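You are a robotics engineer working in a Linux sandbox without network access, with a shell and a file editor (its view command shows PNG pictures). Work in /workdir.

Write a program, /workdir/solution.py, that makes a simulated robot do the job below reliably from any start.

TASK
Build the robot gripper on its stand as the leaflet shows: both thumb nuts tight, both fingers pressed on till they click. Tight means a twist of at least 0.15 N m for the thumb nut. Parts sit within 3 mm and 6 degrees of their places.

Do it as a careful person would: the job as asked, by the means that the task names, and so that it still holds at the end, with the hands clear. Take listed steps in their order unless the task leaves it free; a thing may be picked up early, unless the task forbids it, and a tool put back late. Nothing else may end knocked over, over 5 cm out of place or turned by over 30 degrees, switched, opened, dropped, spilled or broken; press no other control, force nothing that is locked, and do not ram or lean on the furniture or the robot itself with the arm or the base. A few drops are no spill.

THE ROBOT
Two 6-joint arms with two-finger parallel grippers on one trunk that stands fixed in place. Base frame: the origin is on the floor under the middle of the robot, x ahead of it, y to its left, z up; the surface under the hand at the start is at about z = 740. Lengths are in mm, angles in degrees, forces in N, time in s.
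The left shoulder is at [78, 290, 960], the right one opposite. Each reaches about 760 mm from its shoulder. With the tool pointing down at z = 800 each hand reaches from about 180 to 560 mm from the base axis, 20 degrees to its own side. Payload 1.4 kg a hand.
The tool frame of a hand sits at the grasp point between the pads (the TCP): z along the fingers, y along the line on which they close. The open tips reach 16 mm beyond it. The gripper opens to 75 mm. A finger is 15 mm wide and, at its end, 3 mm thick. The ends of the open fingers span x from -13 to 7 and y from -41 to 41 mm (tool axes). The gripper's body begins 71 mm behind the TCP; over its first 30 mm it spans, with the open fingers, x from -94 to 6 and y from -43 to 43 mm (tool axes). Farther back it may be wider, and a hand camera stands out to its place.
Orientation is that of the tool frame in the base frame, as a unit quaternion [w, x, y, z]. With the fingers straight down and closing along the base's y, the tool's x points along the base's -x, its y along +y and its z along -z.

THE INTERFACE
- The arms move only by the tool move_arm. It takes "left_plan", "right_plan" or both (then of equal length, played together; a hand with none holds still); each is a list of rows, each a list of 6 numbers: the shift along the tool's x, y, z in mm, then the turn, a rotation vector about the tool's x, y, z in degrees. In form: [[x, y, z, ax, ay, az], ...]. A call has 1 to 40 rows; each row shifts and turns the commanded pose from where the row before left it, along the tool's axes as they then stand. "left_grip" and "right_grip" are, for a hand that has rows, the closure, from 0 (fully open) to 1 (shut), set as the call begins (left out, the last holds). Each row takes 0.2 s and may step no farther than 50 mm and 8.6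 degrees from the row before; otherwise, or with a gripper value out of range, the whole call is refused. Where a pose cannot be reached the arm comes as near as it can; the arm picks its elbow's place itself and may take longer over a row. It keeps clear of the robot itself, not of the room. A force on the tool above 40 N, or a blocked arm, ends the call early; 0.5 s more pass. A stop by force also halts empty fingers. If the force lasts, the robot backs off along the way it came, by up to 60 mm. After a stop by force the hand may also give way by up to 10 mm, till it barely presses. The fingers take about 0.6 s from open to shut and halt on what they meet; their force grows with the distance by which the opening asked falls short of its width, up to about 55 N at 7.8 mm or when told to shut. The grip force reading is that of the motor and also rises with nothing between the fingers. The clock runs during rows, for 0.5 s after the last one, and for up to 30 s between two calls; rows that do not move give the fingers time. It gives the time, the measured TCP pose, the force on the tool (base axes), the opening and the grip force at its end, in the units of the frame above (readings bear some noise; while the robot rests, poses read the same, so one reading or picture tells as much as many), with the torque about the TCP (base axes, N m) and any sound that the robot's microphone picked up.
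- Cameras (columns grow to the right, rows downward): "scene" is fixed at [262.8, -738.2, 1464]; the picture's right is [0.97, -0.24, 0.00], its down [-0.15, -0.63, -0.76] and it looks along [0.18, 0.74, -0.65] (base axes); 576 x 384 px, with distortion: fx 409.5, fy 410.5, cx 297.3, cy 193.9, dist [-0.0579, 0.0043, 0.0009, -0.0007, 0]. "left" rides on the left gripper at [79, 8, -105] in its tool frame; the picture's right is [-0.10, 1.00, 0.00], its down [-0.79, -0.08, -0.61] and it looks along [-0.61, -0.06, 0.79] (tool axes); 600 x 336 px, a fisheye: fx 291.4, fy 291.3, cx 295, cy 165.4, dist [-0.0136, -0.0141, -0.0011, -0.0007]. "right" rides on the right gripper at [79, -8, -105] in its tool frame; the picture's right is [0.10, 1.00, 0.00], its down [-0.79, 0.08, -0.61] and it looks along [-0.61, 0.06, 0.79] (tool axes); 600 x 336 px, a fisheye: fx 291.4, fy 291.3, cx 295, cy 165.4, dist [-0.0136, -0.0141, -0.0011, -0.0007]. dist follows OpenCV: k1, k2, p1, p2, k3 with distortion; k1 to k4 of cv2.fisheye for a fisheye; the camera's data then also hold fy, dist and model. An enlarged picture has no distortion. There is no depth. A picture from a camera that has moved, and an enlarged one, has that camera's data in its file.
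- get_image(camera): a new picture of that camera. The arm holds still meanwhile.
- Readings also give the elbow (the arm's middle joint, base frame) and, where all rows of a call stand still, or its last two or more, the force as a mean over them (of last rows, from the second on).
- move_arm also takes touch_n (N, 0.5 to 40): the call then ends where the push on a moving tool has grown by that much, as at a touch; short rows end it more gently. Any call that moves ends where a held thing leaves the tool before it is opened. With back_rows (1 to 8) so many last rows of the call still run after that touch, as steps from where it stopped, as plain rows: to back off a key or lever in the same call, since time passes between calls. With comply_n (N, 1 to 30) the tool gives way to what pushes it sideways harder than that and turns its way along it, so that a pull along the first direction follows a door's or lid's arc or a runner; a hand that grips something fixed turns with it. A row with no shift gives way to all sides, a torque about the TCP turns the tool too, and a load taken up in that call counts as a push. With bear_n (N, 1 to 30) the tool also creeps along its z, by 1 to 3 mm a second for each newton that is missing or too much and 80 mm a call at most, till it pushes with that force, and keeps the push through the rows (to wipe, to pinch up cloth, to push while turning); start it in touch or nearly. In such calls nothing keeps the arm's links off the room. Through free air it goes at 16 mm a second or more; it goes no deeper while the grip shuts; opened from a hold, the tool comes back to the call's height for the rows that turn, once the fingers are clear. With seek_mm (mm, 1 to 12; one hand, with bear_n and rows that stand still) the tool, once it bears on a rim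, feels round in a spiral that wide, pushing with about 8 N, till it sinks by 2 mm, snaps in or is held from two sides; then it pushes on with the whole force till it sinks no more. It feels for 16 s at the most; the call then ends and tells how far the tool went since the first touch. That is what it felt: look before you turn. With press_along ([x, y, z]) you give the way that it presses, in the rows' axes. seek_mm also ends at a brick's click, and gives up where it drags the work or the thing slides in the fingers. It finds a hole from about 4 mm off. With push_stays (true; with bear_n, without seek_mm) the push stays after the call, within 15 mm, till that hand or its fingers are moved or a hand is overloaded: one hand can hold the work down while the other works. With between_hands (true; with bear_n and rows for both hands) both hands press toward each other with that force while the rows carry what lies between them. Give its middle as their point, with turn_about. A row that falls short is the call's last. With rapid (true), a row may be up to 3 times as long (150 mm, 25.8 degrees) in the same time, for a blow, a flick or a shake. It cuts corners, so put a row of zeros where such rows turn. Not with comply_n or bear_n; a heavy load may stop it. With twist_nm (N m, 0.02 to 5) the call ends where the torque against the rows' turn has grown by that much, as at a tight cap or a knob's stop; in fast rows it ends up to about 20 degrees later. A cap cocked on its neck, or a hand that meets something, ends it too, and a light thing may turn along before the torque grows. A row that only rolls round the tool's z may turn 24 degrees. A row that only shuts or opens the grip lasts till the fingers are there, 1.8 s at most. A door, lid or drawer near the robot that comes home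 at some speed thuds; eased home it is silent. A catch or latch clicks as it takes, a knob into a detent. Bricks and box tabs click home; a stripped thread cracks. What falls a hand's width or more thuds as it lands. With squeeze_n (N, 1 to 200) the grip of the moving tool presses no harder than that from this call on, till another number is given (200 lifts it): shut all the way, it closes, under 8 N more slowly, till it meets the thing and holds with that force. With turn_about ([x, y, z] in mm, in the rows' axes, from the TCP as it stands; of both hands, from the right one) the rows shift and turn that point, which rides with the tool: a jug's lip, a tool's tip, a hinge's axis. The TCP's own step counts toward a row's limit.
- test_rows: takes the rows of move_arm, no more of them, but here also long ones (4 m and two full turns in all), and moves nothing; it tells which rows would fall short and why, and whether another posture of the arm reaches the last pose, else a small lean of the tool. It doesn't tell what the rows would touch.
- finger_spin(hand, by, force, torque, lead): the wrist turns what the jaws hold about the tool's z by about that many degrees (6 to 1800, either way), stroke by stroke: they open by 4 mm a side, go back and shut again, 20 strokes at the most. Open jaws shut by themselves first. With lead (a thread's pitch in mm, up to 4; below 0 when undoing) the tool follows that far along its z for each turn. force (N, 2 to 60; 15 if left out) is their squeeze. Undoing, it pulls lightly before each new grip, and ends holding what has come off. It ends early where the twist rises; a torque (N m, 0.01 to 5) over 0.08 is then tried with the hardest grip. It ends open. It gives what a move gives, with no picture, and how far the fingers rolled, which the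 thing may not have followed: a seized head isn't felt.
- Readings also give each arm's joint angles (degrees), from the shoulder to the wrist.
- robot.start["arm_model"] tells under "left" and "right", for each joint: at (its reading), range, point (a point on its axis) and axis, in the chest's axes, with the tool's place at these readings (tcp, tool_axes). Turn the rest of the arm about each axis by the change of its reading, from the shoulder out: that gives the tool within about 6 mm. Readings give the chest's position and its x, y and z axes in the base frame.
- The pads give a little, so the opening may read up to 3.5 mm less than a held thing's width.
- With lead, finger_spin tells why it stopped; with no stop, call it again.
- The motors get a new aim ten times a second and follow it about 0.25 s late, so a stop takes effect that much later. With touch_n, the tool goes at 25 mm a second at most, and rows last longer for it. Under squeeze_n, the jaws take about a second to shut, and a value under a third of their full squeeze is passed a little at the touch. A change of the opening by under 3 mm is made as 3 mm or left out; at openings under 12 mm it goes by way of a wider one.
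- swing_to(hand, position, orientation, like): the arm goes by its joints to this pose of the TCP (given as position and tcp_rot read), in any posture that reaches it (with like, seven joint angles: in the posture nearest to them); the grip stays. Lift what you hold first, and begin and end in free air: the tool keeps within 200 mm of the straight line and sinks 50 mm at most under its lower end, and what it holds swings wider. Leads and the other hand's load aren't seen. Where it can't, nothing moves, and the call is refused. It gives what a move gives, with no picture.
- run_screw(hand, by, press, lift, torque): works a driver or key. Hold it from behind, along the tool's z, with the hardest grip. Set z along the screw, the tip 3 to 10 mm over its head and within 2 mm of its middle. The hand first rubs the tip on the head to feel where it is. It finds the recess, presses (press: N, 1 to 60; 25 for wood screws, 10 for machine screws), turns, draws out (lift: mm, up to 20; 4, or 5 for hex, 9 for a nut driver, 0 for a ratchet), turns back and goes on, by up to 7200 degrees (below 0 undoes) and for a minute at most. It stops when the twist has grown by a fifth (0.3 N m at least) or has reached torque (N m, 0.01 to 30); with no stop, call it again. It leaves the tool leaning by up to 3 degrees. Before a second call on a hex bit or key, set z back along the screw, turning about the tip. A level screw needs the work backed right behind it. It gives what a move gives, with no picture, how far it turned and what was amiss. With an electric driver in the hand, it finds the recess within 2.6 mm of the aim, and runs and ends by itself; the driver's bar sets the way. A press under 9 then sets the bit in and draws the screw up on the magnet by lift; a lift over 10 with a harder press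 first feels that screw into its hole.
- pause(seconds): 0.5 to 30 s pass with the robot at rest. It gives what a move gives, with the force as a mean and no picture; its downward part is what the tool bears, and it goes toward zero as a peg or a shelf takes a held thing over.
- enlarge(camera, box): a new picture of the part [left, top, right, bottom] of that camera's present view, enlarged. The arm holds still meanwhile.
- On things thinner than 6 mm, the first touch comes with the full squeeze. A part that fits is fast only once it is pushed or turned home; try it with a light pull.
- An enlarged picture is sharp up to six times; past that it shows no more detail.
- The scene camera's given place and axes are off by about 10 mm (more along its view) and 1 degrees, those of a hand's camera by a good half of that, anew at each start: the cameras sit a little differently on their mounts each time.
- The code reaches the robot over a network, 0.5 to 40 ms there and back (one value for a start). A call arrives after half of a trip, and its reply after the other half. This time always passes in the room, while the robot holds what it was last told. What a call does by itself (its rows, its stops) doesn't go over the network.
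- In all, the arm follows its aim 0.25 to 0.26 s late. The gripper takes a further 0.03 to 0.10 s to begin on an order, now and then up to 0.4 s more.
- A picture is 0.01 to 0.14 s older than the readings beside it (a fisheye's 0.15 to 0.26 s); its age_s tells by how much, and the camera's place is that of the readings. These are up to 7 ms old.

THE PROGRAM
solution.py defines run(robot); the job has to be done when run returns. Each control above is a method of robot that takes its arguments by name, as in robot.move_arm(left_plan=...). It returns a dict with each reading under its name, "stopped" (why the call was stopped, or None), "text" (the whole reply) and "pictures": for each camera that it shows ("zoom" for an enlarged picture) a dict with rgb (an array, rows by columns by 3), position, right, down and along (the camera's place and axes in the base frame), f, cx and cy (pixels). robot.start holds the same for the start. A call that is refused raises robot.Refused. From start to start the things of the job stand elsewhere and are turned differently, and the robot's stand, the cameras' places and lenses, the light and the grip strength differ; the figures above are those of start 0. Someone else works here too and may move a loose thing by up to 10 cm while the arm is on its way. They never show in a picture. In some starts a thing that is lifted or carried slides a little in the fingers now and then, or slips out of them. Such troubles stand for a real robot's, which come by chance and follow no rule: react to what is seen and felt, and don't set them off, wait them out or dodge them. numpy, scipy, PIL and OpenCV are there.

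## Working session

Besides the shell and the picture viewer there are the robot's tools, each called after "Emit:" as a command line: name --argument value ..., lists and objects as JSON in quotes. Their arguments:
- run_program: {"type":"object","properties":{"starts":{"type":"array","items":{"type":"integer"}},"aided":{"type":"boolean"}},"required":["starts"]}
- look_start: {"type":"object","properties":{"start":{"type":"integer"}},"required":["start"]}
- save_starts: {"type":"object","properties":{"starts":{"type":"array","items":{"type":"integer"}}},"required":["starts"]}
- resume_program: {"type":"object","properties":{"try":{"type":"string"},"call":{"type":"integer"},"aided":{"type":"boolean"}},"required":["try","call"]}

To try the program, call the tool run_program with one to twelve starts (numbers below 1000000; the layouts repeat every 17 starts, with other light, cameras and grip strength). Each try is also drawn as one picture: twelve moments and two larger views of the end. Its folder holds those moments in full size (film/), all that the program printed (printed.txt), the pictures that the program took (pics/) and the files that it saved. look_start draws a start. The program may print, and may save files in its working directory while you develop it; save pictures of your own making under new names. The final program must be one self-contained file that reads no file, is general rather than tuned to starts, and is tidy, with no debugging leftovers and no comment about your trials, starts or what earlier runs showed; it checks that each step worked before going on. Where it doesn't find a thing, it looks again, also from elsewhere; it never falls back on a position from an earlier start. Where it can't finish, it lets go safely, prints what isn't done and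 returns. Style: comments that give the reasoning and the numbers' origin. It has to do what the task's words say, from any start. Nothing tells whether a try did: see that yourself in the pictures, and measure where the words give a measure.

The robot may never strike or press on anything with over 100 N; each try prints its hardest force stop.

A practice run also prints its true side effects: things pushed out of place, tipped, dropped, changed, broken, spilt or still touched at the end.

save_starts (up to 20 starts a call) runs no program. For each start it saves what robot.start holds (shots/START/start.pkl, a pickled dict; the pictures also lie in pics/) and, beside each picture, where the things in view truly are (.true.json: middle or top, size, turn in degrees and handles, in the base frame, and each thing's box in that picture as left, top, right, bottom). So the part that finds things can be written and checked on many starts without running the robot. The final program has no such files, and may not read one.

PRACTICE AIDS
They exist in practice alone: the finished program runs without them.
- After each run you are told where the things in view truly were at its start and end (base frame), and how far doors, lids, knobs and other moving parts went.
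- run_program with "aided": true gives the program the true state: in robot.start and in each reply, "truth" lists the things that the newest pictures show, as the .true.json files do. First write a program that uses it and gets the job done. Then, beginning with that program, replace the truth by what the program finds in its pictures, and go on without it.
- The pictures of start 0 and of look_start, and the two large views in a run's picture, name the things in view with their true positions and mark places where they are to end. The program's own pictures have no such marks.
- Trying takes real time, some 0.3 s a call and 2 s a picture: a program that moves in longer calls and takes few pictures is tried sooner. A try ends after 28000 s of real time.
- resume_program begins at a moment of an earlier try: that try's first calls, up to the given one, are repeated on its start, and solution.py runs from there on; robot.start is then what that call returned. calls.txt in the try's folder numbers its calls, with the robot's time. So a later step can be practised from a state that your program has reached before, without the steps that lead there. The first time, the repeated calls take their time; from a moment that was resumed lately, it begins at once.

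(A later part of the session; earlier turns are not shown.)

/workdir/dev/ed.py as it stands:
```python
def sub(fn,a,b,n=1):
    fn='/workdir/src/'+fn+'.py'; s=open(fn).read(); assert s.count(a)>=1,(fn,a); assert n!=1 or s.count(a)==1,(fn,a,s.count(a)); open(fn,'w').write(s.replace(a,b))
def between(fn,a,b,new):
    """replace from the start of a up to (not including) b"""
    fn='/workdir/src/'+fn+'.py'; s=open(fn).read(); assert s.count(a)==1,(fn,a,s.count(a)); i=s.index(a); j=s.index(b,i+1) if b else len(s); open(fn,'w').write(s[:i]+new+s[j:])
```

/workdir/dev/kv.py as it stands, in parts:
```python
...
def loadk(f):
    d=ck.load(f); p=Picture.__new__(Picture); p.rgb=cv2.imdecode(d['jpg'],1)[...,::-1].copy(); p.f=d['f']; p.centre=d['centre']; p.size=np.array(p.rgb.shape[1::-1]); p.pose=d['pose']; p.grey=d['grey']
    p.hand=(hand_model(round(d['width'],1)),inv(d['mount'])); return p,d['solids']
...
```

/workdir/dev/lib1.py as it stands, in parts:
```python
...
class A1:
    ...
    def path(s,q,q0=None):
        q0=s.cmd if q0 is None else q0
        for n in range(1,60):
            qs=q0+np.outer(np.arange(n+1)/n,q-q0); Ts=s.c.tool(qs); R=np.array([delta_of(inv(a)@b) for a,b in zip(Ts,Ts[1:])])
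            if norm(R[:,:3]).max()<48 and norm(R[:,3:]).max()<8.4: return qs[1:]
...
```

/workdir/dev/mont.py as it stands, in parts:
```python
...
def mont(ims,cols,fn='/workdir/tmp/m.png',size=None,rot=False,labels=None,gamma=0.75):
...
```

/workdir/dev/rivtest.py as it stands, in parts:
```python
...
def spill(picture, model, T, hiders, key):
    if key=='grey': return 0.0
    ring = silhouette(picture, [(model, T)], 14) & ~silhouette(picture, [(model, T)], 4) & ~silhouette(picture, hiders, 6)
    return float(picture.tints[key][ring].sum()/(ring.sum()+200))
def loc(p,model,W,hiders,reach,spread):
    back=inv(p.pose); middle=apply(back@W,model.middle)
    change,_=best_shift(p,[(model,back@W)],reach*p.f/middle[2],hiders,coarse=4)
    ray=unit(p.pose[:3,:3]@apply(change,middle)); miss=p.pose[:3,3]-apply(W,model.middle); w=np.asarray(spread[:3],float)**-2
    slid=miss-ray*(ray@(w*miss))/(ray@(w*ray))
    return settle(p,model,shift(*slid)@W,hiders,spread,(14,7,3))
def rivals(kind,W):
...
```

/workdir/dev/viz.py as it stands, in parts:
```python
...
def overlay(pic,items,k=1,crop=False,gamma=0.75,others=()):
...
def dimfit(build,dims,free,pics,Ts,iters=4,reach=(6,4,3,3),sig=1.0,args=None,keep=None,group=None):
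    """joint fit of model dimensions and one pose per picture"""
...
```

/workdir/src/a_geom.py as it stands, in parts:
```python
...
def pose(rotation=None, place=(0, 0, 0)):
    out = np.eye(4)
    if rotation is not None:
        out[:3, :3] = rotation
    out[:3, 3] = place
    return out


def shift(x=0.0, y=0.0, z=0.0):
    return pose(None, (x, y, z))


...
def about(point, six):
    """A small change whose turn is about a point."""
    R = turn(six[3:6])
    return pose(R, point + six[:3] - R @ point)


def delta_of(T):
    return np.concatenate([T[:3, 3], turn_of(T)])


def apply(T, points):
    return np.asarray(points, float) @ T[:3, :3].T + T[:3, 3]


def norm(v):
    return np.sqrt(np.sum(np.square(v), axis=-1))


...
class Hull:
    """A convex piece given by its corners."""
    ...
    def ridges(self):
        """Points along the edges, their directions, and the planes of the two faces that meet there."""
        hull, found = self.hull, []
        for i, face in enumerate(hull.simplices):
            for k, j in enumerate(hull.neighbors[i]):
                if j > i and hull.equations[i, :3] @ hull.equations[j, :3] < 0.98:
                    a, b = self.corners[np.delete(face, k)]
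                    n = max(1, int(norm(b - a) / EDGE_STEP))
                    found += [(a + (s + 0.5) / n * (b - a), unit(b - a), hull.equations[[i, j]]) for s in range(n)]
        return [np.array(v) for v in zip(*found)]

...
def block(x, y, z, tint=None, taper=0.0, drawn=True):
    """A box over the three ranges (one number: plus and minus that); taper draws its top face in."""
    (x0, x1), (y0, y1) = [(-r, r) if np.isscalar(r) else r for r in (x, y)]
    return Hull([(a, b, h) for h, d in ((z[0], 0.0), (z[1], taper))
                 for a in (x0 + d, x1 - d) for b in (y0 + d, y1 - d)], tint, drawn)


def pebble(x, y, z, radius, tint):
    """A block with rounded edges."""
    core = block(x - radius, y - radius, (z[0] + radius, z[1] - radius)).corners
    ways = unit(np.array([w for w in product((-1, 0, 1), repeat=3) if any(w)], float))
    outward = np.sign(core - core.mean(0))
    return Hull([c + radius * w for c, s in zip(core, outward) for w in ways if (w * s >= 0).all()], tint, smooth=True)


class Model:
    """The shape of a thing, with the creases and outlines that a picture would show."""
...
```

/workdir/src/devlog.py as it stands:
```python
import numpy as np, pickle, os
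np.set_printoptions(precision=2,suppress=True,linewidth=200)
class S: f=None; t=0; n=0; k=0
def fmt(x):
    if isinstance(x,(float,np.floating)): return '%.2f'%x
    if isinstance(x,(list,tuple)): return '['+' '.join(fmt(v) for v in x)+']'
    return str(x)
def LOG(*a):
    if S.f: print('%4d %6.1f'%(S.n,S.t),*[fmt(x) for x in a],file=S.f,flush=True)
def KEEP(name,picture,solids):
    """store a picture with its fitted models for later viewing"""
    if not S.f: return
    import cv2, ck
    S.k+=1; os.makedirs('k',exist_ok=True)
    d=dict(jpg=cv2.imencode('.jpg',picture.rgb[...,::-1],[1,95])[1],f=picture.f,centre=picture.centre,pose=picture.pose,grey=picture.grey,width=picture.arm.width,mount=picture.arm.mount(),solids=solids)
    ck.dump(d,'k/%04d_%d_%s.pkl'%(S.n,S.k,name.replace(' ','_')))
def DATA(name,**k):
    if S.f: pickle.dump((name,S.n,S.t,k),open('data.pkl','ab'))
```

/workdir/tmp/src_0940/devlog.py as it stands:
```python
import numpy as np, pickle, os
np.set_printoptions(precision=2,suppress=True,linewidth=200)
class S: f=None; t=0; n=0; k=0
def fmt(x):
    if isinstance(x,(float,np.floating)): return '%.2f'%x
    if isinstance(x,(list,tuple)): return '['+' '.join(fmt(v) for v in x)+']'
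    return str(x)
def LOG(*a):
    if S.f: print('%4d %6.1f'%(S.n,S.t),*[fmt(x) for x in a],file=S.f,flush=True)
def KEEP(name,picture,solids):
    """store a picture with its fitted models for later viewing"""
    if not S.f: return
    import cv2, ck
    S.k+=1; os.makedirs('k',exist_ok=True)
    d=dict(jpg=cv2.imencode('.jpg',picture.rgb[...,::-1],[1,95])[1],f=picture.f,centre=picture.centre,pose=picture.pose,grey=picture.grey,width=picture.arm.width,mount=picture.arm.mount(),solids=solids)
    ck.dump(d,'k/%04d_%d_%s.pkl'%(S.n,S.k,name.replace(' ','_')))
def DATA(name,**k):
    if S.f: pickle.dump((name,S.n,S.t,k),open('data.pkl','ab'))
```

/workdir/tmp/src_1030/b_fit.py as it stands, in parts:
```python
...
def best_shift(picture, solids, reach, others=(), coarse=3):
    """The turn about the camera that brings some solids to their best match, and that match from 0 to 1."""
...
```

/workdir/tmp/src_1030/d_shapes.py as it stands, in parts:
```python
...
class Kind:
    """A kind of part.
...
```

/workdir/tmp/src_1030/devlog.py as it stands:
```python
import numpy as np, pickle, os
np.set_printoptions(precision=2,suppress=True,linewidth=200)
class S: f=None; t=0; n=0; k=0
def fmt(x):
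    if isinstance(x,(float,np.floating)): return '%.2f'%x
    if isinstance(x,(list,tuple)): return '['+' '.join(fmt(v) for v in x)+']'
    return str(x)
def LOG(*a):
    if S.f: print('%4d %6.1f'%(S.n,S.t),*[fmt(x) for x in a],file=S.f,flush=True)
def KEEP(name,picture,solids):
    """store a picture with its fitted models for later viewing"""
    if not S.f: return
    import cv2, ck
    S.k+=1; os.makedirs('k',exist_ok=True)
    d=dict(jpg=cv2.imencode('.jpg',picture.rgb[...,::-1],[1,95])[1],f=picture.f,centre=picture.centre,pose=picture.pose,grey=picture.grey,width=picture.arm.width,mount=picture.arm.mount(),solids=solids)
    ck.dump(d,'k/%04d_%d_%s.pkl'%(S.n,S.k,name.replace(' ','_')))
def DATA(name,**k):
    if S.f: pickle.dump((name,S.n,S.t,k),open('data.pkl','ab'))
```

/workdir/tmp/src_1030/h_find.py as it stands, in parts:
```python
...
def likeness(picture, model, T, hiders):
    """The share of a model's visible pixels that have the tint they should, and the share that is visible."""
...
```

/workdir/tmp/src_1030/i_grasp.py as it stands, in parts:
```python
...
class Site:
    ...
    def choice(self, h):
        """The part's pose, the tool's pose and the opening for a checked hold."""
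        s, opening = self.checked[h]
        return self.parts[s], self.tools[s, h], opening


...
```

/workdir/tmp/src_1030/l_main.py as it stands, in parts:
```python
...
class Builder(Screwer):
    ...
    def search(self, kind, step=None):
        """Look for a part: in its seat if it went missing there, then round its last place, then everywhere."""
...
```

View /workdir/tmp/m.png

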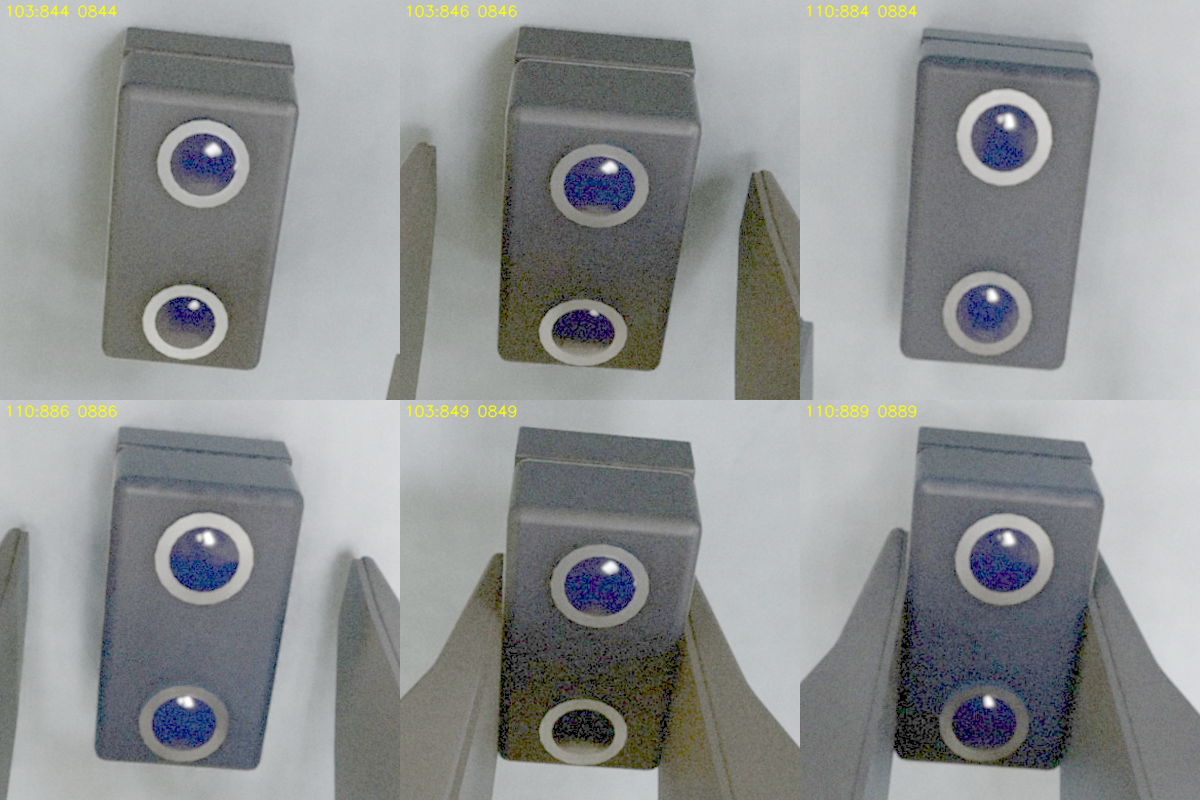

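```bash
cd /workdir/dev; cat > padfit2.py <<'EOF'
from rivtest import *
from types import SimpleNamespace as NS
def pad(g):
    return Model([block(g.hx,g.hy,(0,g.z1),'black'),Hull(block(g.rx,g.ry,(g.r0,g.r1)).corners,'black',smooth=True),pebble(g.cx,g.cy,(g.z2,g.z3),1.2,'black')],[block(g.ox,g.oy,(0,g.z1))])
d=dict(hx=7.4,hy=11.35,z1=22.8,rx=7.9,ry=10,r0=2,r1=21,cx=7.4,cy=11.35,z2=22.8,z3=25.8,ox=4.9,oy=8.5)
use=[];m=pad(NS(**d))
fs=sorted(glob.glob('/workdir/runs/042*/k/*locate_finger_pad*'))
for f in fs:
    p,s=loadk(f); o=s[1:]; best=None
    for G in [p.pose@s[0][1]]+rivals(PAD,p.pose@s[0][1])[:1]:
        W,r=loc(p,m,G,o,5,[3,3,3,2,2,4]); e=r.counts[0]*(r.share-.2)
        if best is None or e>best[0]: best=e,W,r
        print('%.0f/%.2f'%(e,r.share),end=' ')
    e,W,r=best; print(f[18:26],os.path.basename(f)[:4],end='; ')
    if r.share>.5 and r.counts[0]>150 and p.hand[0].high[1]>40 and len(use)<60: use.append((p,inv(p.pose)@W,o))
print(len(use))
import viz
ve=viz.visible_edges; hid={id(u[0]):u[2] for u in use}
viz.visible_edges=lambda p,m,T,o,spacing: ve(p,m,T,hid[id(p)],spacing)
d,Ts=dimfit(lambda d:pad(NS(**d)),d,['hx','z1','rx','ry','r0','r1','cx','cy','z3','ox','oy'],[u[0] for u in use],[u[1] for u in use],iters=4,reach=(6,4,4,3))
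mont([overlay(u[0],[(pad(NS(**d)),T)],crop=330,gamma=.45) for u,T in zip(use,Ts)][::2][:16],4)
EOF
time python padfit2.py
```

```text
78/0.47 67/0.37 start103 0685; 71/0.43 81/0.41 start103 0687; 95/0.55 39/0.31 start103 0699; 88/0.48 52/0.33 start103 0701; 58/0.37 68/0.36 start103 0714; 16/0.25 5/0.21 start103 0716; 113/0.61 72/0.39 start103 0722; 70/0.46 43/0.31 start103 0724; 79/0.54 84/0.52 start103 0778; 26/0.33 21/0.31 start103 0780; 74/0.44 56/0.35 start106 0939; 99/0.53 41/0.31 start106 0941; 85/0.48 31/0.28 start106 0943; 94/0.51 36/0.30 start106 0945; 115/0.55 104/0.50 start106 0989; 18/0.26 40/0.31 start106 0991; 128/0.65 149/0.65 start106 0998; 156/0.66 48/0.37 start106 1000; 155/0.66 50/0.38 start106 1002; 90/0.56 51/0.39 start106 1004; 105/0.54 99/0.45 start106 1049; 78/0.48 101/0.46 start106 1051; 78/0.48 97/0.45 start106 1053; 92/0.51 116/0.48 start106 1065; 1/0.20 49/0.34 start106 1067; 138/0.58 88/0.60 start106 1073; 71/0.41 76/0.66 start106 1075; 53/0.36 63/0.58 start106 1077; 82/0.50 58/0.35 start110 0761; 134/0.58 108/0.46 start110 0763; 130/0.57 64/0.38 start110 0765; 116/0.70 67/0.40 start110 0795; 47/0.44 55/0.37 start110 0797; 94/0.53 67/0.37 start110 0809; 70/0.42 53/0.33 start110 0811; 19
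hx=7.80(0.03) z1=22.84(0.04) rx=8.20(0.03) ry=9.85(0.04) r0=0.37(0.04) r1=21.14(0.05) cx=7.87(0.02) cy=11.35(0.02) z3=25.84(0.04) ox=5.20(0.04) oy=8.65(0.07)
real	0m7.555s
user	0m8.086s
sys	0m0.336s
```

View /workdir/tmp/m.png

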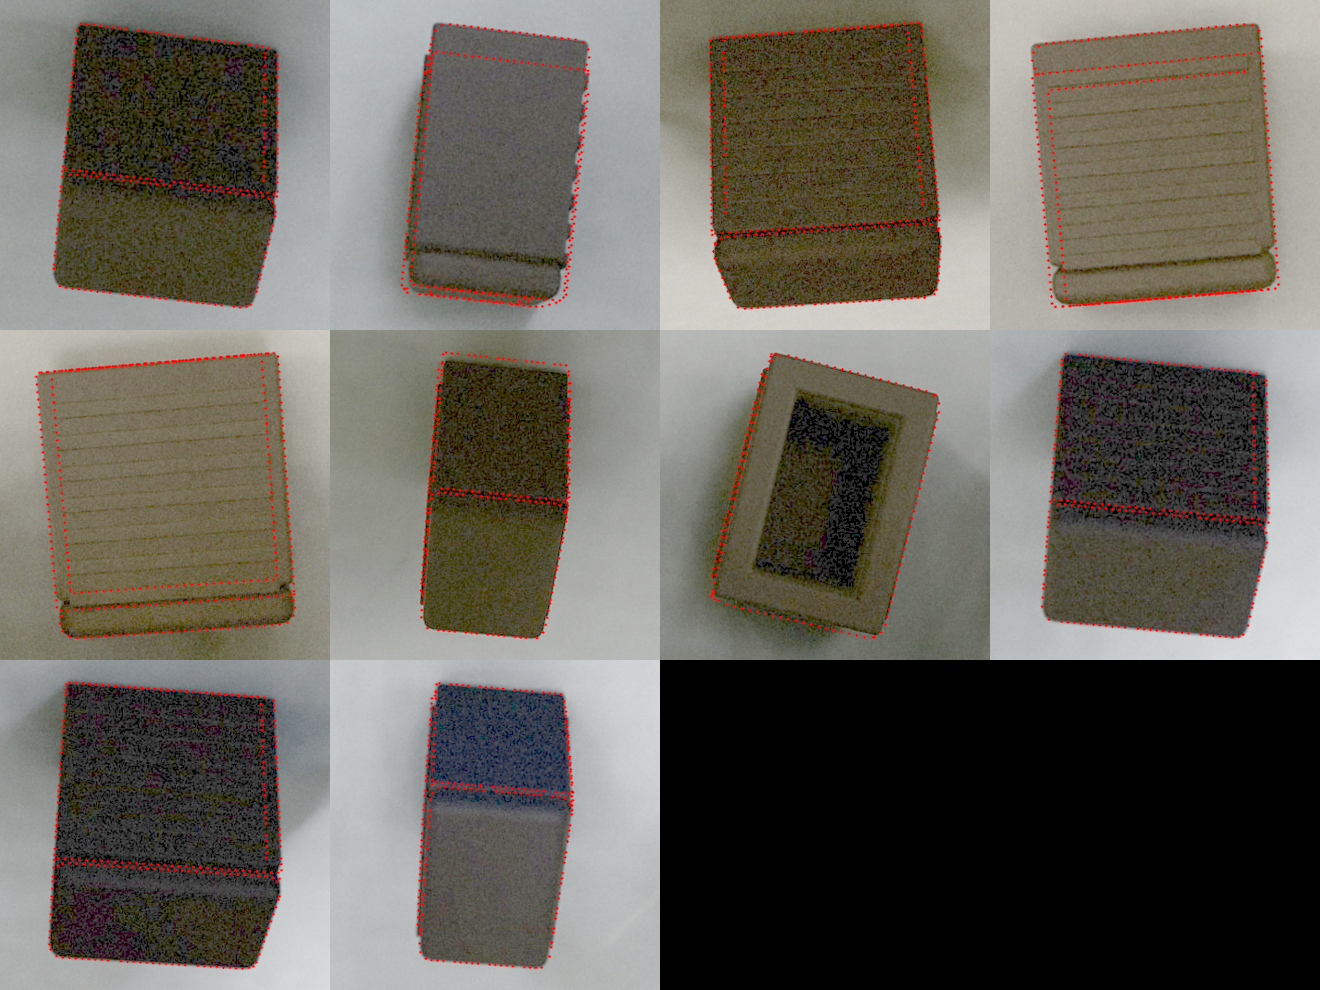

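```bash
cd /workdir/dev; cat > padfit2.py <<'EOF'
from rivtest import *
from types import SimpleNamespace as NS
def pad(g):
    return Model([block(g.hx,g.hy,(0,g.z1),'black'),pebble(g.cx,g.cy,(g.z2,g.z3),g.r,'black')],[block(g.ox,g.oy,(0,g.z1))])
d=dict(hx=7.9,hy=11.35,z1=22.8,cx=7.85,cy=11.35,z2=22.8,z3=25.8,ox=4.9,oy=8.5,r=1.2)
use=[];m=pad(NS(**d))
F=lambda r,n:glob.glob('/workdir/runs/042_start%d/k/%04d_*'%(r,n))[0]
for r,n,flip in [(103,685,0),(103,687,0),(103,699,0),(103,701,0),(103,722,0),(103,724,0),(103,778,0),(106,939,0),(106,941,0),(106,943,0),(106,1049,0),(106,1051,0),(110,761,0),(110,763,0),(110,765,0),(110,795,0),(110,809,0),(110,811,0),(106,1073,1),(106,1075,1),(106,1077,1)]:
    p,s=loadk(F(r,n)); o=s[1:]; G=p.pose@s[0][1]
    if flip and G[2,2]>0: G=rivals(PAD,G)[0]
    W,res=loc(p,m,G,o,5,[3,3,3,2,2,4]); W0,res0=loc(p,PAD.model,G,o,5,[3,3,3,2,2,4])
    print(n,'%.2f %d (old %.2f %d) %.1f'%(res.share,res.counts[0],res0.share,res0.counts[0],G[2,2]),end='; ')
    use.append((p,inv(p.pose)@W,o))
import viz
ve=viz.visible_edges; hid={id(u[0]):u[2] for u in use}
viz.visible_edges=lambda p,m,T,o,spacing: ve(p,m,T,hid[id(p)],spacing)
d,Ts=dimfit(lambda d:pad(NS(**d)),d,['hx','z1','cx','cy','z3','ox','oy','r'],[u[0] for u in use],[u[1] for u in use],iters=4,reach=(6,4,4,3))
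mont([overlay(u[0],[(pad(NS(**d)),T)],crop=330,gamma=.45) for u,T in zip(use,Ts)][::2][:12],4)
EOF
time python padfit2.py
```

```text
685 0.65 272 (old 0.43 324) 1.0; 687 0.55 209 (old 0.45 233) 1.0; 699 0.68 220 (old 0.63 271) 1.0; 701 0.71 230 (old 0.62 268) 1.0; 722 0.79 215 (old 0.71 272) 0.0; 724 0.61 211 (old 0.53 266) -0.0; 778 0.69 166 (old 0.60 237) 0.0; 939 0.76 223 (old 0.67 258) 1.0; 941 0.75 220 (old 0.64 257) 1.0; 943 0.66 217 (old 0.57 254) 1.0; 1049 0.59 278 (old 0.55 337) 1.0; 1051 0.59 205 (old 0.54 251) 1.0; 761 0.75 221 (old 0.69 272) 1.0; 763 0.76 234 (old 0.68 285) 1.0; 765 0.72 232 (old 0.67 283) 1.0; 795 0.69 192 (old 0.67 248) 1.0; 809 0.59 191 (old 0.59 245) 1.0; 811 0.61 214 (old 0.53 239) 1.0; 1073 0.64 311 (old 0.71 285) -1.0; 1075 0.45 274 (old 0.49 277) -1.0; 1077 0.43 275 (old 0.50 248) -1.0; hx=8.14(0.02) z1=23.12(0.06) cx=8.12(0.02) cy=11.36(0.02) z3=25.28(0.07) ox=5.13(0.03) oy=8.62(0.04) r=0.62(0.10)
real	0m5.150s
user	0m5.864s
sys	0m0.204s
```

View /workdir/tmp/m.png

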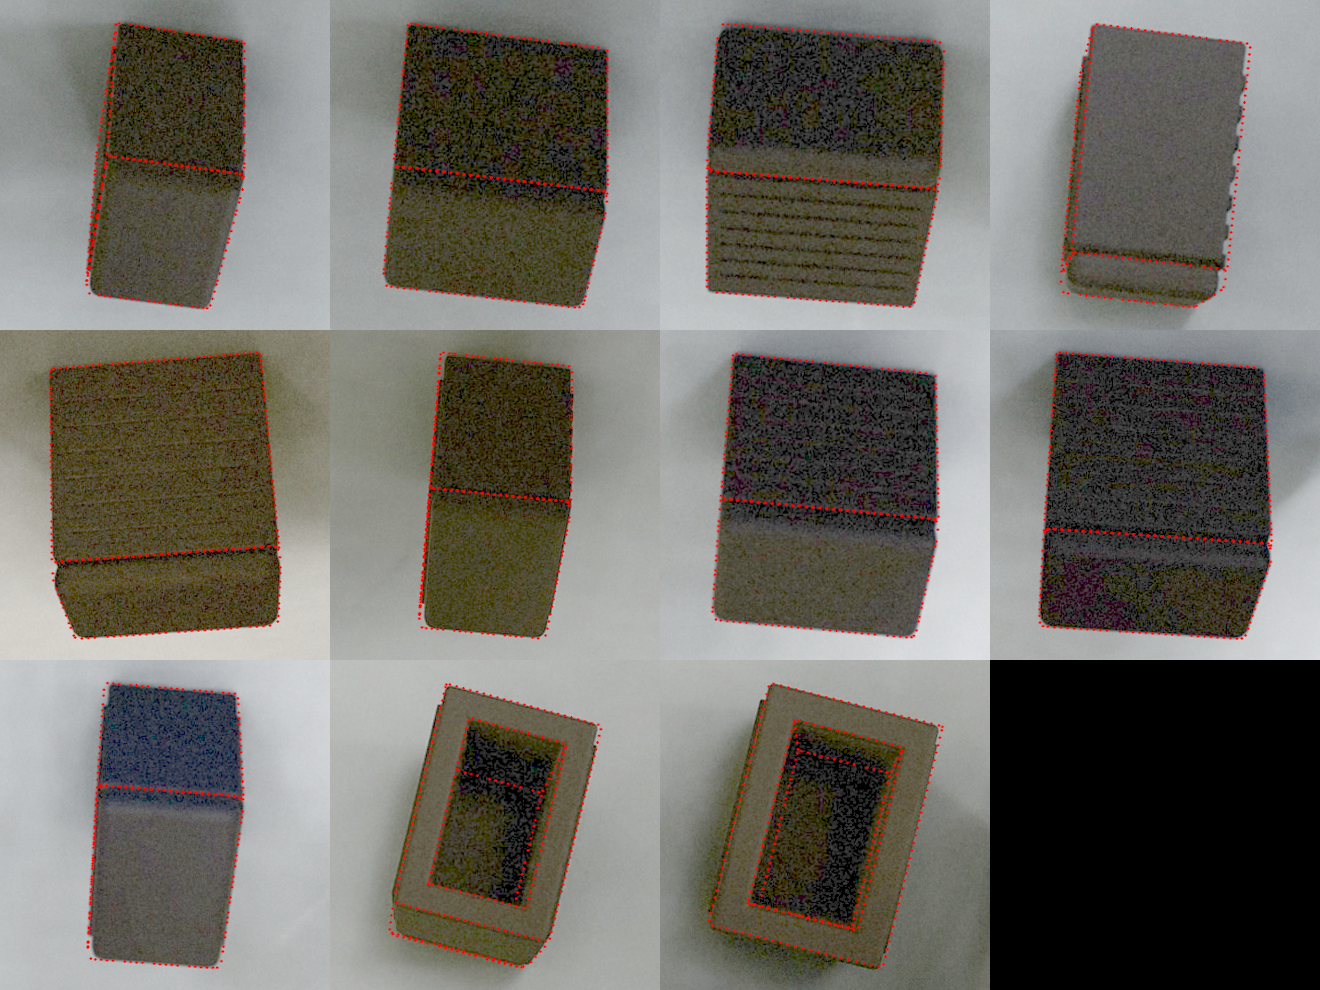

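```bash
cd /workdir/dev; python - <<'EOF'
s=open('padfit2.py').read()
s=s.replace("[block(g.hx,g.hy,(0,g.z1),'black'),pebble(g.cx,g.cy,(g.z2,g.z3),g.r,'black')]","[Hull(np.vstack([block(g.hx,g.hy,(0,g.z1)).corners,block(g.rx,9.9,(2.5,21)).corners]),'black',smooth=True),pebble(g.cx,g.cy,(g.z2,g.z3),g.r,'black')]")
s=s.replace("d=dict(hx=7.9,","d=dict(rx=8.35,hx=7.8,").replace("'hx','z1','cx','cy','z3','ox','oy','r'","'hx','rx','z2','cx','cy','z3','ox','oy'").replace("ox=4.9,oy=8.5,r=1.2","ox=5.1,oy=8.6,r=1.1").replace('z3=25.8','z3=25.6').replace('(0,g.z1))])','(-1,g.z1))])')
open('padfit2.py','w').write(s)
EOF
sed -i 's/hull.equations\[i, :3\] @ hull.equations\[j, :3\] < 0.98:/hull.equations[i, :3] @ hull.equations[j, :3] < (0.9999 if self.smooth else 0.98):/' ../src/a_geom.py; time python padfit2.py
```

```text
685 0.75 196 (old 0.43 324) 1.0; 687 0.71 226 (old 0.45 233) 1.0; 699 0.78 189 (old 0.63 271) 1.0; 701 0.79 200 (old 0.62 268) 1.0; 722 0.80 183 (old 0.71 272) 0.0; 724 0.70 180 (old 0.53 266) -0.0; 778 0.77 146 (old 0.60 237) 0.0; 939 0.86 191 (old 0.67 258) 1.0; 941 0.79 187 (old 0.64 257) 1.0; 943 0.72 187 (old 0.57 254) 1.0; 1049 0.76 201 (old 0.55 337) 1.0; 1051 0.71 202 (old 0.54 251) 1.0; 761 0.81 190 (old 0.69 272) 1.0; 763 0.82 202 (old 0.68 285) 1.0; 765 0.81 201 (old 0.67 283) 1.0; 795 0.77 159 (old 0.67 248) 1.0; 809 0.78 226 (old 0.59 245) 1.0; 811 0.71 217 (old 0.53 239) 1.0; 1073 0.74 214 (old 0.71 285) -1.0; 1075 0.51 204 (old 0.49 277) -1.0; 1077 0.58 205 (old 0.50 248) -1.0; hx=7.70(0.06) rx=8.42(0.02) z2=22.47(0.13) cx=8.07(0.02) cy=11.36(0.02) z3=25.74(0.05) ox=5.57(0.04) oy=9.20(0.10)
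real	0m4.:00s
user	0m5.701s
sys	0m0.192s
```

View /workdir/tmp/m.png

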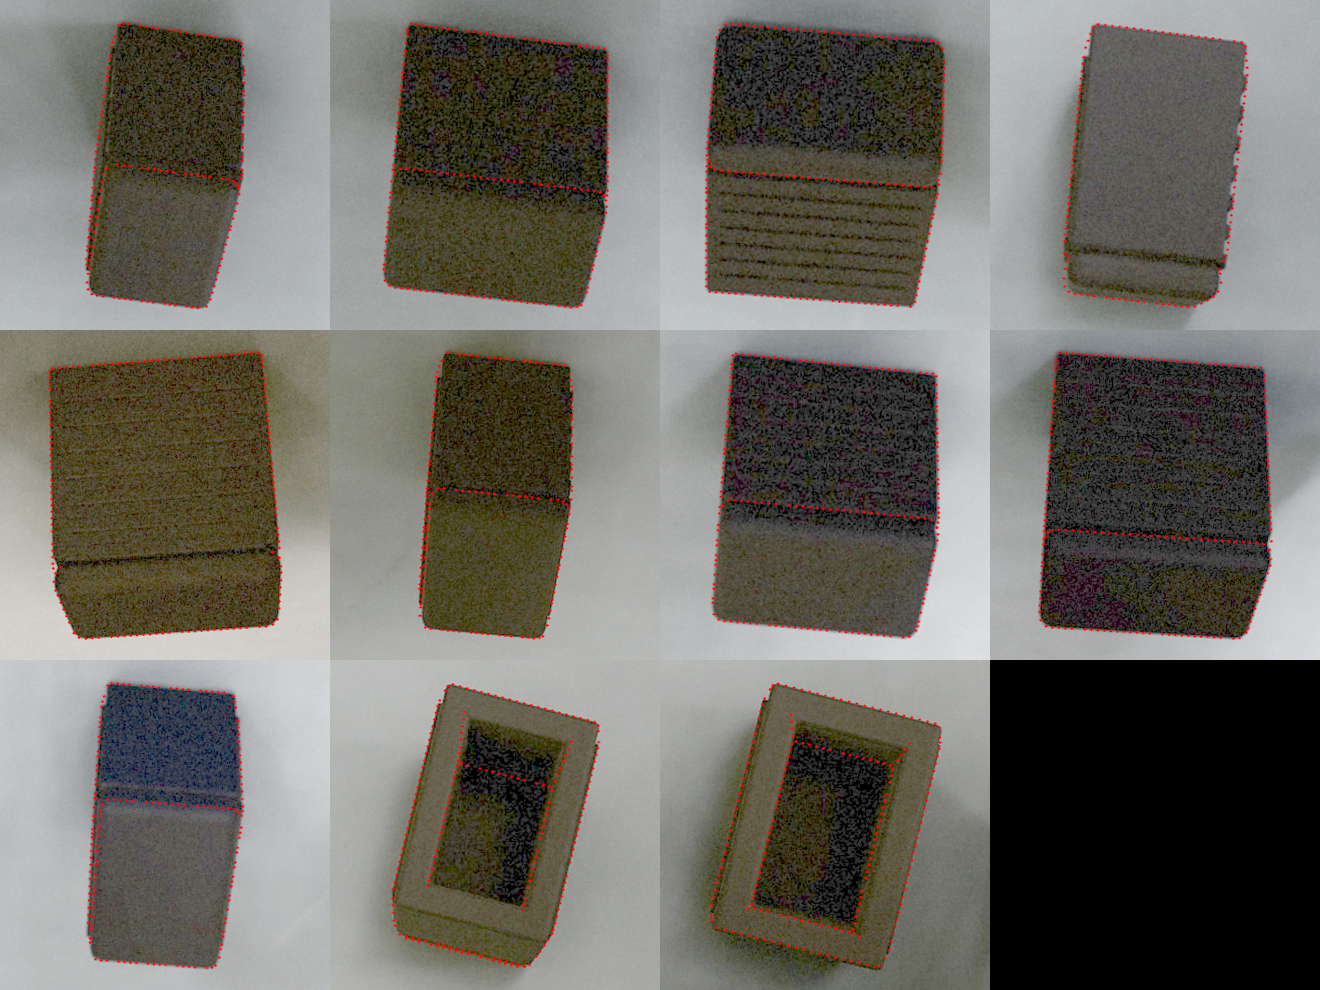

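```bash
cd /workdir/dev; python - <<'EOF'
from ed import *
between('d_shapes','PAD = Kind("finger pad"','    180, [(X, 16, (0, 0, 16), 0)','''SLEEVE = np.vstack([block(7.8, 11.35, (0, 22.8)).corners, block(8.4, 9.9, (2.5, 21)).corners])  # with its ribs
PAD = Kind("finger pad", 2, "black", Model(
    [Hull(SLEEVE, "black", smooth=True), pebble(7.95, 11.35, (22.6, 25.7), 1.1, "black")], [block(5.1, 8.6, (0, 22.8))]),
''')
EOF
cat ck.py | head -30
cat > wutest.py <<'EOF'
from rivtest import *
import re
num=lambda s:np.array([float(x) for x in re.findall(r'-?\d+\.?\d*(?:e-?\d+)?',s)])
def tryit(p,model,eye,hiders,guesses,reach,key):
    slid=[]
    for guess in guesses:
        T=eye@guess
        change,score=best_shift(p,[(model,T)],reach*p.f/140,hiders,coarse=4)
        moved=inv(eye)[:3,:3]@(apply(change@T,model.middle)-apply(T,model.middle))
        slid.append((score,shift(*moved*[1,0,1])@guess))
    out=[]
    for _,guess in sorted(slid,key=lambda s:-s[0])[:4]:
        r=fit([(p,model,hiders)],lambda v:[eye@about(PINCH,v)@guess],[min(reach/3,2),.8,min(reach/3,2),2,4,2])
        F=about(PINCH,r.values)@guess; lk=likeness(p,model,eye@F,hiders)[0]
        out.append((r.counts[0]*(r.share-.2)*lk*(1-spill(p,model,eye@F,hiders,key)),r.share*lk,r.counts[0],F))
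    return max(out,key=lambda o:o[0])
rng=np.random.default_rng(0)
for f in sorted(glob.glob('/workdir/runs/%s*/k/*hand*'%sys.argv[1])):
    n=int(os.path.basename(f)[:4]); lg=open(f.split('/k/')[0]+'/log.txt').read()
    m=re.search(r'\n *%d +[\d.]+ +in hand (.*)'%n,lg); v=num(m.group(1))
    if not re.search(r'\n *%d +[\d.]+ +shut'%(n-2),lg) and n not in (981,400): continue
    p,s=loadk(f); model,T=s[0]; hid=s[1:]; kind=next(k for k in KINDS if k.model is model); eye=p.hand[1]
    G=inv(about(PINCH,v[1:7]))@inv(eye)@T
    row=[]
    sw=rng.choice([-1,1])*rng.uniform(12,35); sl=rng.uniform(-4,4,2)
    for G0 in (G,about(PINCH,[sl[0],0,sl[1],0,sw,0])@G):
        a=tryit(p,model,eye,hid,[G0],3,kind.key)
        b=tryit(p,model,eye,hid,[about(PINCH,[0,0,0,0,x,0])@G0 for x in range(-48,49,8)],10,kind.key)
        e=lambda F:(lambda d:'%4.1f %3.0f'%(norm(d[:3]),d[4]))(delta_of(shift(*-PINCH)@F@inv(G)@shift(*PINCH)))
        row.append('%.2f %3.0f (%s) > %.2f %3.0f (%s) x%.2f'%(a[1],a[0],e(a[3]),b[1],b[0],e(b[3]),b[0]/max(a[0],1)))
    print(f.split('/')[3][9:],n,kind.name[:10].ljust(10),' || '.join(row))
EOF
time python wutest.py 042 | sort -k3,4 -s
```

```text
"""pickling that keeps the identity of module-level kinds and models"""
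import pickle, sys
def table():
    import d_shapes as D
    t={}
    for n,v in vars(D).items():
        if isinstance(v,D.Kind) and n.isupper(): t[n]=v; t.setdefault(n+'.model',v.model)
        elif isinstance(v,D.Model) and n.isupper(): t[n]=v
    G=sys.modules.get('i_grasp')
    for k,st in enumerate(G.STEPS if G else ()): t['step%d'%k]=st
    return t
def dump(obj,fn,robot=None):
    import d_shapes as D
    ids={id(v):k for k,v in reversed(list(table().items()))}
    class P(pickle.Pickler):
        def persistent_id(self,o):
            if robot is not None and o is robot: return 'robot'
            return ids.get(id(o))
    with open(fn,'wb') as f: P(f).dump(obj)
def load(fn,robot=None):
    t=table(); t['robot']=robot
    class U(pickle.Unpickler):
        def persistent_load(self,k): return t[k]
    with open(fn,'rb') as f: return U(f).load()
110 889 camera     0.51 197 ( 1.3  -0) > 0.51 198 ( 1.3  -0) x1.01 || 0.24  32 ( 4.0  27) > 0.51 198 ( 1.2  -0) x6.26
103 849 camera     0.53 208 ( 0.3  -0) > 0.53 208 ( 0.3  -0) x1.00 || 0.27  33 ( 3.3  22) > 0.53 208 ( 0.3  -0) x6.34
103 111 capacitor  0.52  70 ( 1.1   2) > 0.52  71 ( 1.1   2) x1.00 || 0.11  -1 ( 1.2  31) > 0.52  71 ( 1.1   2) x70.64
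110 144 capacitor  0.52  62 ( 0.4  -1) > 0.64  78 ( 3.0   1) x1.25 || 0.30  12 ( 2.4 -12) > 0.65  78 ( 3.0   1) x6.54
106 151 capacitor  0.60  60 ( 1.3   0) > 0.61  61 ( 1.3   0) x1.03 || 0.40  17 ( 1.8  22) > 0.63  62 ( 1.3   0) x3.58
106 166 capacitor  0.76  96 ( 0.6   1) > 0.76  96 ( 0.7   1) x0.99 || 0.39  14 ( 2.2 -27) > 0.75  95 ( 0.6   1) x6.88
107 127 capacitor  0.85 124 ( 1.7   1) > 0.85 125 ( 1.9   1) x1.01 || 0.31  23 ( 4.6  14) > 0.85 123 ( 1.7   1) x5.39
107 400 cover      0.20  16 ( 0.2  -0) > 0.15  20 ( 0.6  15) x1.27 || 0.05 -34 ( 3.3 -18) > 0.15  19 ( 2.0  15) x19.31
103 373 cover      0.66 219 ( 0.5  -0) > 0.66 217 ( 0.5  -0) x0.99 || 0.16 -14 ( 0.2  13) > 0.66 215 ( 0.5  -0) x214.57
106 579 cover      0.80 239 ( 0.4  -0) > 0.80 239 ( 0.4  -0) x1.00 || 0.17   9 ( 2.3 -31) > 0.79 234 ( 0.4  -0) x25.21
110 433 cover      0.83 290 ( 0.6  -0) > 0.83 289 ( 0.6  -0) x1.00 || 0.11 -27 ( 5.7 -26) > 0.83 291 ( 0.6  -0) x291.33
106 294 deck       0.54 236 ( 0.8  -0) > 0.55 237 ( 0.8  -0) x1.00 || 0.04 -22 ( 4.8  35) > 0.54 233 ( 0.8  -0) x233.48
103 233 deck       0.66 312 ( 0.1  -0) > 0.66 312 ( 0.1  -0) x1.00 || 0.07 -45 ( 3.8  20) > 0.40 156 ( 3.9  -1) x155.59
103 219 deck       0.67 366 ( 0.5   0) > 0.67 367 ( 0.5   0) x1.00 || 0.31  99 ( 1.7   9) > 0.67 369 ( 0.5   0) x3.74
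110 257 deck       0.68 400 ( 0.2  -0) > 0.68 400 ( 0.2  -0) x1.00 || 0.23  49 ( 4.8 -33) > 0.68 404 ( 0.2  -0) x8.22
107 246 deck       0.75 424 ( 0.3   0) > 0.75 424 ( 0.3   0) x1.00 || 0.13 -29 ( 3.7  28) > 0.75 425 ( 0.3   0) x424.56
103 150 driver boa 0.63 129 ( 0.8  -4) > 0.63 130 ( 0.8  -4) x1.01 || 0.33  47 ( 2.5  30) > 0.63 130 ( 0.8  -4) x2.73
106 206 driver boa 0.57 124 ( 0.3   1) > 0.57 123 ( 0.3   1) x1.00 || 0.25  23 ( 4.6 -12) > 0.57 123 ( 0.3   1) x5.30
107 173 driver boa 0.75 161 ( 1.6  -3) > 0.74 160 ( 1.6  -3) x1.00 || 0.40  11 ( 2.3 -24) > 0.73 161 ( 1.6  -3) x14.85
110 183 driver boa 0.68 157 ( 1.1  -3) > 0.69 158 ( 1.3  -3) x1.01 || 0.36  40 ( 4.8 -21) > 0.68 155 ( 1.8  -3) x3.90
110 730 finger     0.65 164 ( 0.8   0) > 0.64 160 ( 0.8   0) x0.98 || 0.29  34 ( 1.4  30) > 0.65 160 ( 0.8   0) x4.74
110 676 finger     0.68 126 ( 0.5  -0) > 0.68 126 ( 0.5  -0) x1.00 || 0.20  19 ( 4.7 -29) > 0.67 124 ( 0.5   0) x6.38
103 653 finger     0.72 172 ( 0.4   0) > 0.72 173 ( 0.5   0) x1.00 || 0.30  37 ( 4.0  13) > 0.72 178 ( 0.5   0) x4.87
106 820 finger     0.72 135 ( 0.8  -0) > 0.72 135 ( 1.0  -0) x1.00 || 0.30  28 ( 2.5 -21) > 0.72 133 ( 1.1  -0) x4.78
110 691 finger     0.72 185 ( 0.6  -2) > 0.76 194 ( 0.8   1) x1.05 || 0.30  42 ( 2.3  26) > 0.76 181 ( 0.8  -2) x4.31
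103 638 finger     0.73 139 ( 0.6  -0) > 0.73 141 ( 0.8  -0) x1.01 || 0.14   4 ( 3.5 -31) > 0.79 146 ( 1.2  -0) x34.63
103 581 finger     0.76 166 ( 1.2  -0) > 0.76 166 ( 1.3  -0) x1.00 || 0.22   6 ( 3.5  20) > 0.54  87 ( 3.3   3) x13.63
103 621 finger     0.76 209 ( 0.4  -1) > 0.78 216 ( 0.4  -1) x1.03 || 0.41  92 ( 4.5  19) > 0.77 212 ( 0.4  -1) x2.31
106 891 finger     0.78 155 ( 2.0  -3) > 0.80 155 ( 1.8   5) x1.00 || 0.58 139 ( 3.9  13) > 0.77 166 ( 0.8   1) x1.20
106 850 finger     0.82 186 ( 0.7  -0) > 0.82 187 ( 0.8  -0) x1.00 || 0.15   7 ( 4.2 -23) > 0.81 186 ( 0.6  -0) x28.33
106 906 finger     0.82 198 ( 0.3  -0) > 0.82 199 ( 0.3  -0) x1.00 || 0.39  71 ( 5.0  18) > 0.81 199 ( 0.4  -1) x2.79
106 834 finger     0.85 199 ( 1.1  -0) > 0.84 199 ( 1.1  -0) x1.00 || 0.22  12 ( 2.5  26) > 0.85 197 ( 1.1  -0) x17.07
103 690 finger pad 0.44  37 ( 0.9  -1) > 0.40  38 ( 1.5  -8) x1.04 || 0.34   9 ( 4.8  30) > 0.46  42 ( 1.1  -3) x4.69
103 704 finger pad 0.48  53 ( 0.9  -1) > 0.49  53 ( 1.2   1) x1.00 || 0.31  12 ( 1.4 -22) > 0.49  53 ( 1.4   2) x4.31
103 727 finger pad 0.53  52 ( 0.8   1) > 0.63  59 ( 4.2  -2) x1.13 || 0.33  13 ( 2.9  18) > 0.55  55 ( 2.7   3) x4.34
103 783 finger pad 0.47  34 ( 1.3  -3) > 0.65  44 ( 2.4 -12) x1.29 || 0.20   5 ( 4.6  33) > 0.56  39 ( 1.6  -7) x7.12
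106 948 finger pad 0.63  65 ( 0.6  -0) > 0.63  77 ( 0.6  -3) x1.18 || 0.37  21 ( 3.5  18) > 0.65  80 ( 0.7  -3) x3.86
106 981 finger pad 0.53  54 ( 0.3  -2) > 0.59  59 ( 0.7   2) x1.09 || 0.27  11 ( 4.5  27) > 0.58  58 ( 0.8   2) x5.34
106 1007 finger pad 0.70  85 ( 1.3   0) > 0.71  99 ( 1.6   0) x1.16 || 0.24   4 ( 2.7 -32) > 0.68  77 ( 1.6   2) x17.47
106 1056 finger pad 0.29  18 ( 2.0   0) > 0.45  45 ( 1.5 -25) x2.46 || 0.18   0 ( 1.8 -24) > 0.45  44 ( 1.4 -25) x44.05
106 1080 finger pad 0.48  76 ( 2.0  -1) > 0.58 101 ( 2.1  -7) x1.33 || 0.40  60 ( 4.2 -16) > 0.60 106 ( 4.7  -9) x1.77
110 768 finger pad 0.57  74 ( 0.9  -3) > 0.56  72 ( 1.0  -3) x0.97 || 0.37  17 ( 4.7  32) > 0.59  70 ( 0.9  -3) x4.13
110 800 finger pad 0.67  65 ( 1.1   0) > 0.74  78 ( 5.1  -2) x1.20 || 0.51  49 ( 2.0 -19) > 0.75  72 ( 5.1  -2) x1.48
110 814 finger pad 0.60  69 ( 1.6  -3) > 0.58  67 ( 1.8  -3) x0.97 || 0.53  51 ( 1.3  11) > 0.56  67 ( 1.8  -3) x1.30
110 849 mast       0.54 104 ( 0.5   3) > 0.55 106 ( 0.6   3) x1.02 || 0.47  78 ( 4.1  -9) > 0.54 103 ( 0.4   3) x1.32
103 816 mast       0.77 142 ( 1.0   1) > 0.78 144 ( 1.9   1) x1.01 || 0.49  71 ( 4.5  28) > 0.78 139 ( 2.2   1) x1.95
106 92 motor      0.44  58 ( 1.5   3) > 0.45  59 ( 1.6   3) x1.02 || 0.34  13 ( 2.9 -35) > 0.44  59 ( 1.5   3) x4.47
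107 87 motor      0.47  68 ( 0.7  -2) > 0.48  69 ( 0.8  -2) x1.02 || 0.17   2 ( 4.8  26) > 0.47  65 ( 1.0  -2) x41.00
103 81 motor      0.48  75 ( 0.3  -1) > 0.48  75 ( 0.3  -1) x1.00 || 0.14  -6 ( 4.2  15) > 0.49  76 ( 0.3  -1) x76.11
110 107 motor      0.56 130 ( 0.8  -1) > 0.55 127 ( 0.8  -1) x0.98 || 0.24  14 ( 3.6  20) > 0.56 132 ( 0.8  -1) x9.27
106 333 pinion     0.59 213 ( 0.7  -0) > 0.59 214 ( 0.7  -0) x1.01 || 0.19   6 ( 4.1 -20) > 0.59 214 ( 0.7  -0) x36.24
103 268 pinion     0.60 154 ( 0.2  -0) > 0.62 162 ( 0.2   0) x1.05 || 0.25   8 ( 3.8 -24) > 0.62 161 ( 0.2   0) x19.67
107 279 pinion     0.62 162 ( 0.2  -0) > 0.62 162 ( 0.1  -0) x1.00 || 0.23   7 ( 3.5 -22) > 0.62 162 ( 0.2  -0) x22.16
110 289 pinion     0.65 193 ( 0.5  -0) > 0.65 193 ( 0.5  -0) x1.00 || 0.10 -10 ( 1.6 -16) > 0.65 194 ( 0.5  -0) x193.91
106 432 rack       0.24  25 ( 1.2  -1) > 0.45  44 ( 3.2  30) x1.77 || 0.29  20 ( 4.0  30) > 0.30  34 ( 8.8 -24) x1.73
106 369 rack       0.33  45 ( 0.5   1) > 0.34  44 ( 5.7 -17) x0.98 || 0.24  15 ( 3.6  31) > 0.33  47 ( 1.4 -10) x3.20
106 387 rack       0.36  56 ( 0.9   2) > 0.34  37 ( 7.2 -51) x0.67 || 0.28  26 ( 6.3 -22) > 0.33  37 ( 7.0 -53) x1.42
110 320 rack       0.54 180 ( 1.0   0) > 0.52 177 ( 1.0   0) x0.98 || 0.28  37 ( 2.2 -27) > 0.54 184 ( 1.0   0) x4.99
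106 538 rack       0.58 107 ( 1.1   0) > 0.61 110 ( 1.6   0) x1.03 || 0.36  48 ( 4.7  17) > 0.62 125 ( 2.0  -0) x2.60
106 497 rack       0.61 134 ( 0.9   1) > 0.61 133 ( 0.9   1) x1.00 || 0.40  64 ( 6.5  32) > 0.62 134 ( 1.0   1) x2.09
103 299 rack       0.62 148 ( 1.3  -1) > 0.62 149 ( 1.3  -1) x1.01 || 0.36  53 ( 5.4 -22) > 0.63 153 ( 1.3  -1) x2.91
107 311 rack       0.62 171 ( 0.1   0) > 0.62 171 ( 0.2   0) x1.00 || 0.47 112 ( 0.7  13) > 0.62 172 ( 0.1   0) x1.53
110 372 rack       0.62 171 ( 0.7   1) > 0.64 177 ( 0.8   1) x1.04 || 0.26  31 ( 5.2  24) > 0.62 172 ( 0.9   1) x5.56
107 358 rack       0.63 163 ( 0.5  -0) > 0.63 164 ( 0.5  -0) x1.00 || 0.40  79 ( 6.6 -30) > 0.62 169 ( 0.5  -0) x2.13
110 386 rack       0.65 173 ( 0.5   0) > 0.70 183 ( 0.6  -0) x1.06 || 0.38  68 ( 4.8 -24) > 0.69 180 ( 0.4   0) x2.64
107 343 rack       0.71 197 ( 0.3  -0) > 0.72 205 ( 0.3  -0) x1.04 || 0.50 115 ( 4.1  11) > 0.71 199 ( 0.3  -0) x1.73
103 341 rack       0.72 386 ( 0.7   0) > 0.73 392 ( 0.7   0) x1.02 || 0.45 180 ( 2.3 -20) > 0.72 389 ( 0.8  -0) x2.16
106 455 rack       0.80 231 ( 0.5  -0) > 0.80 231 ( 0.5  -0) x1.00 || 0.80 223 ( 0.5  -0) > 0.79 229 ( 0.5  -0) x1.03
106 263 shell      0.79 202 ( 0.6  -1) > 0.79 202 ( 0.6  -1) x1.00 || 0.24  15 ( 7.0  13) > 0.80 204 ( 0.6  -0) x13.95
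110 220 shell      0.81 186 ( 0.5  -0) > 0.82 188 ( 0.5  -0) x1.01 || 0.25  17 ( 6.3 -12) > 0.63 132 ( 0.3   2) x7.60
107 214 shell      0.86 196 ( 0.4   0) > 0.86 198 ( 0.4   0) x1.01 || 0.03 -35 ( 6.9  28) > 0.64 128 ( 1.5   1) x127.62
103 190 shell      0.87 194 ( 0.3   0) > 0.86 193 ( 0.3   0) x0.99 || 0.09 -29 ( 5.9  13) > 0.54  96 ( 1.6  -1) x95.64
103 413 thumb nut  0.51  68 ( 0.5   1) > 0.51  68 ( 0.5   1) x1.00 || 0.22   4 ( 1.9 -24) > 0.50  67 ( 0.5   1) x14.89
103 498 thumb nut  0.31  23 ( 0.8   0) > 0.32  25 ( 1.4   1) x1.08 || 0.19  -1 ( 1.6 -23) > 0.31  24 ( 1.4   1) x23.56
106 618 thumb nut  0.33  26 ( 0.2  -0) > 0.34  27 ( 0.3  -0) x1.00 || 0.14  -3 ( 1.5 -16) > 0.31  21 ( 1.1  -2) x20.83
106 730 thumb nut  0.27  26 ( 0.8   0) > 0.28  26 ( 0.8   0) x1.02 || 0.07  -5 ( 2.8  26) > 0.26  23 ( 2.1   2) x22.84
110 468 thumb nut  0.59  82 ( 0.4   0) > 0.59  82 ( 0.4   0) x1.00 || 0.23   9 ( 4.6  32) > 0.61  81 ( 0.4  -0) x9.29
110 574 thumb nut  0.29  19 ( 1.0  -0) > 0.29  19 ( 1.5   0) x1.00 || 0.15  -3 ( 1.9 -31) > 0.30  20 ( 2.2   1) x20.01
real	0m29.554s
user	0m29.460s
sys	0m0.218s
```

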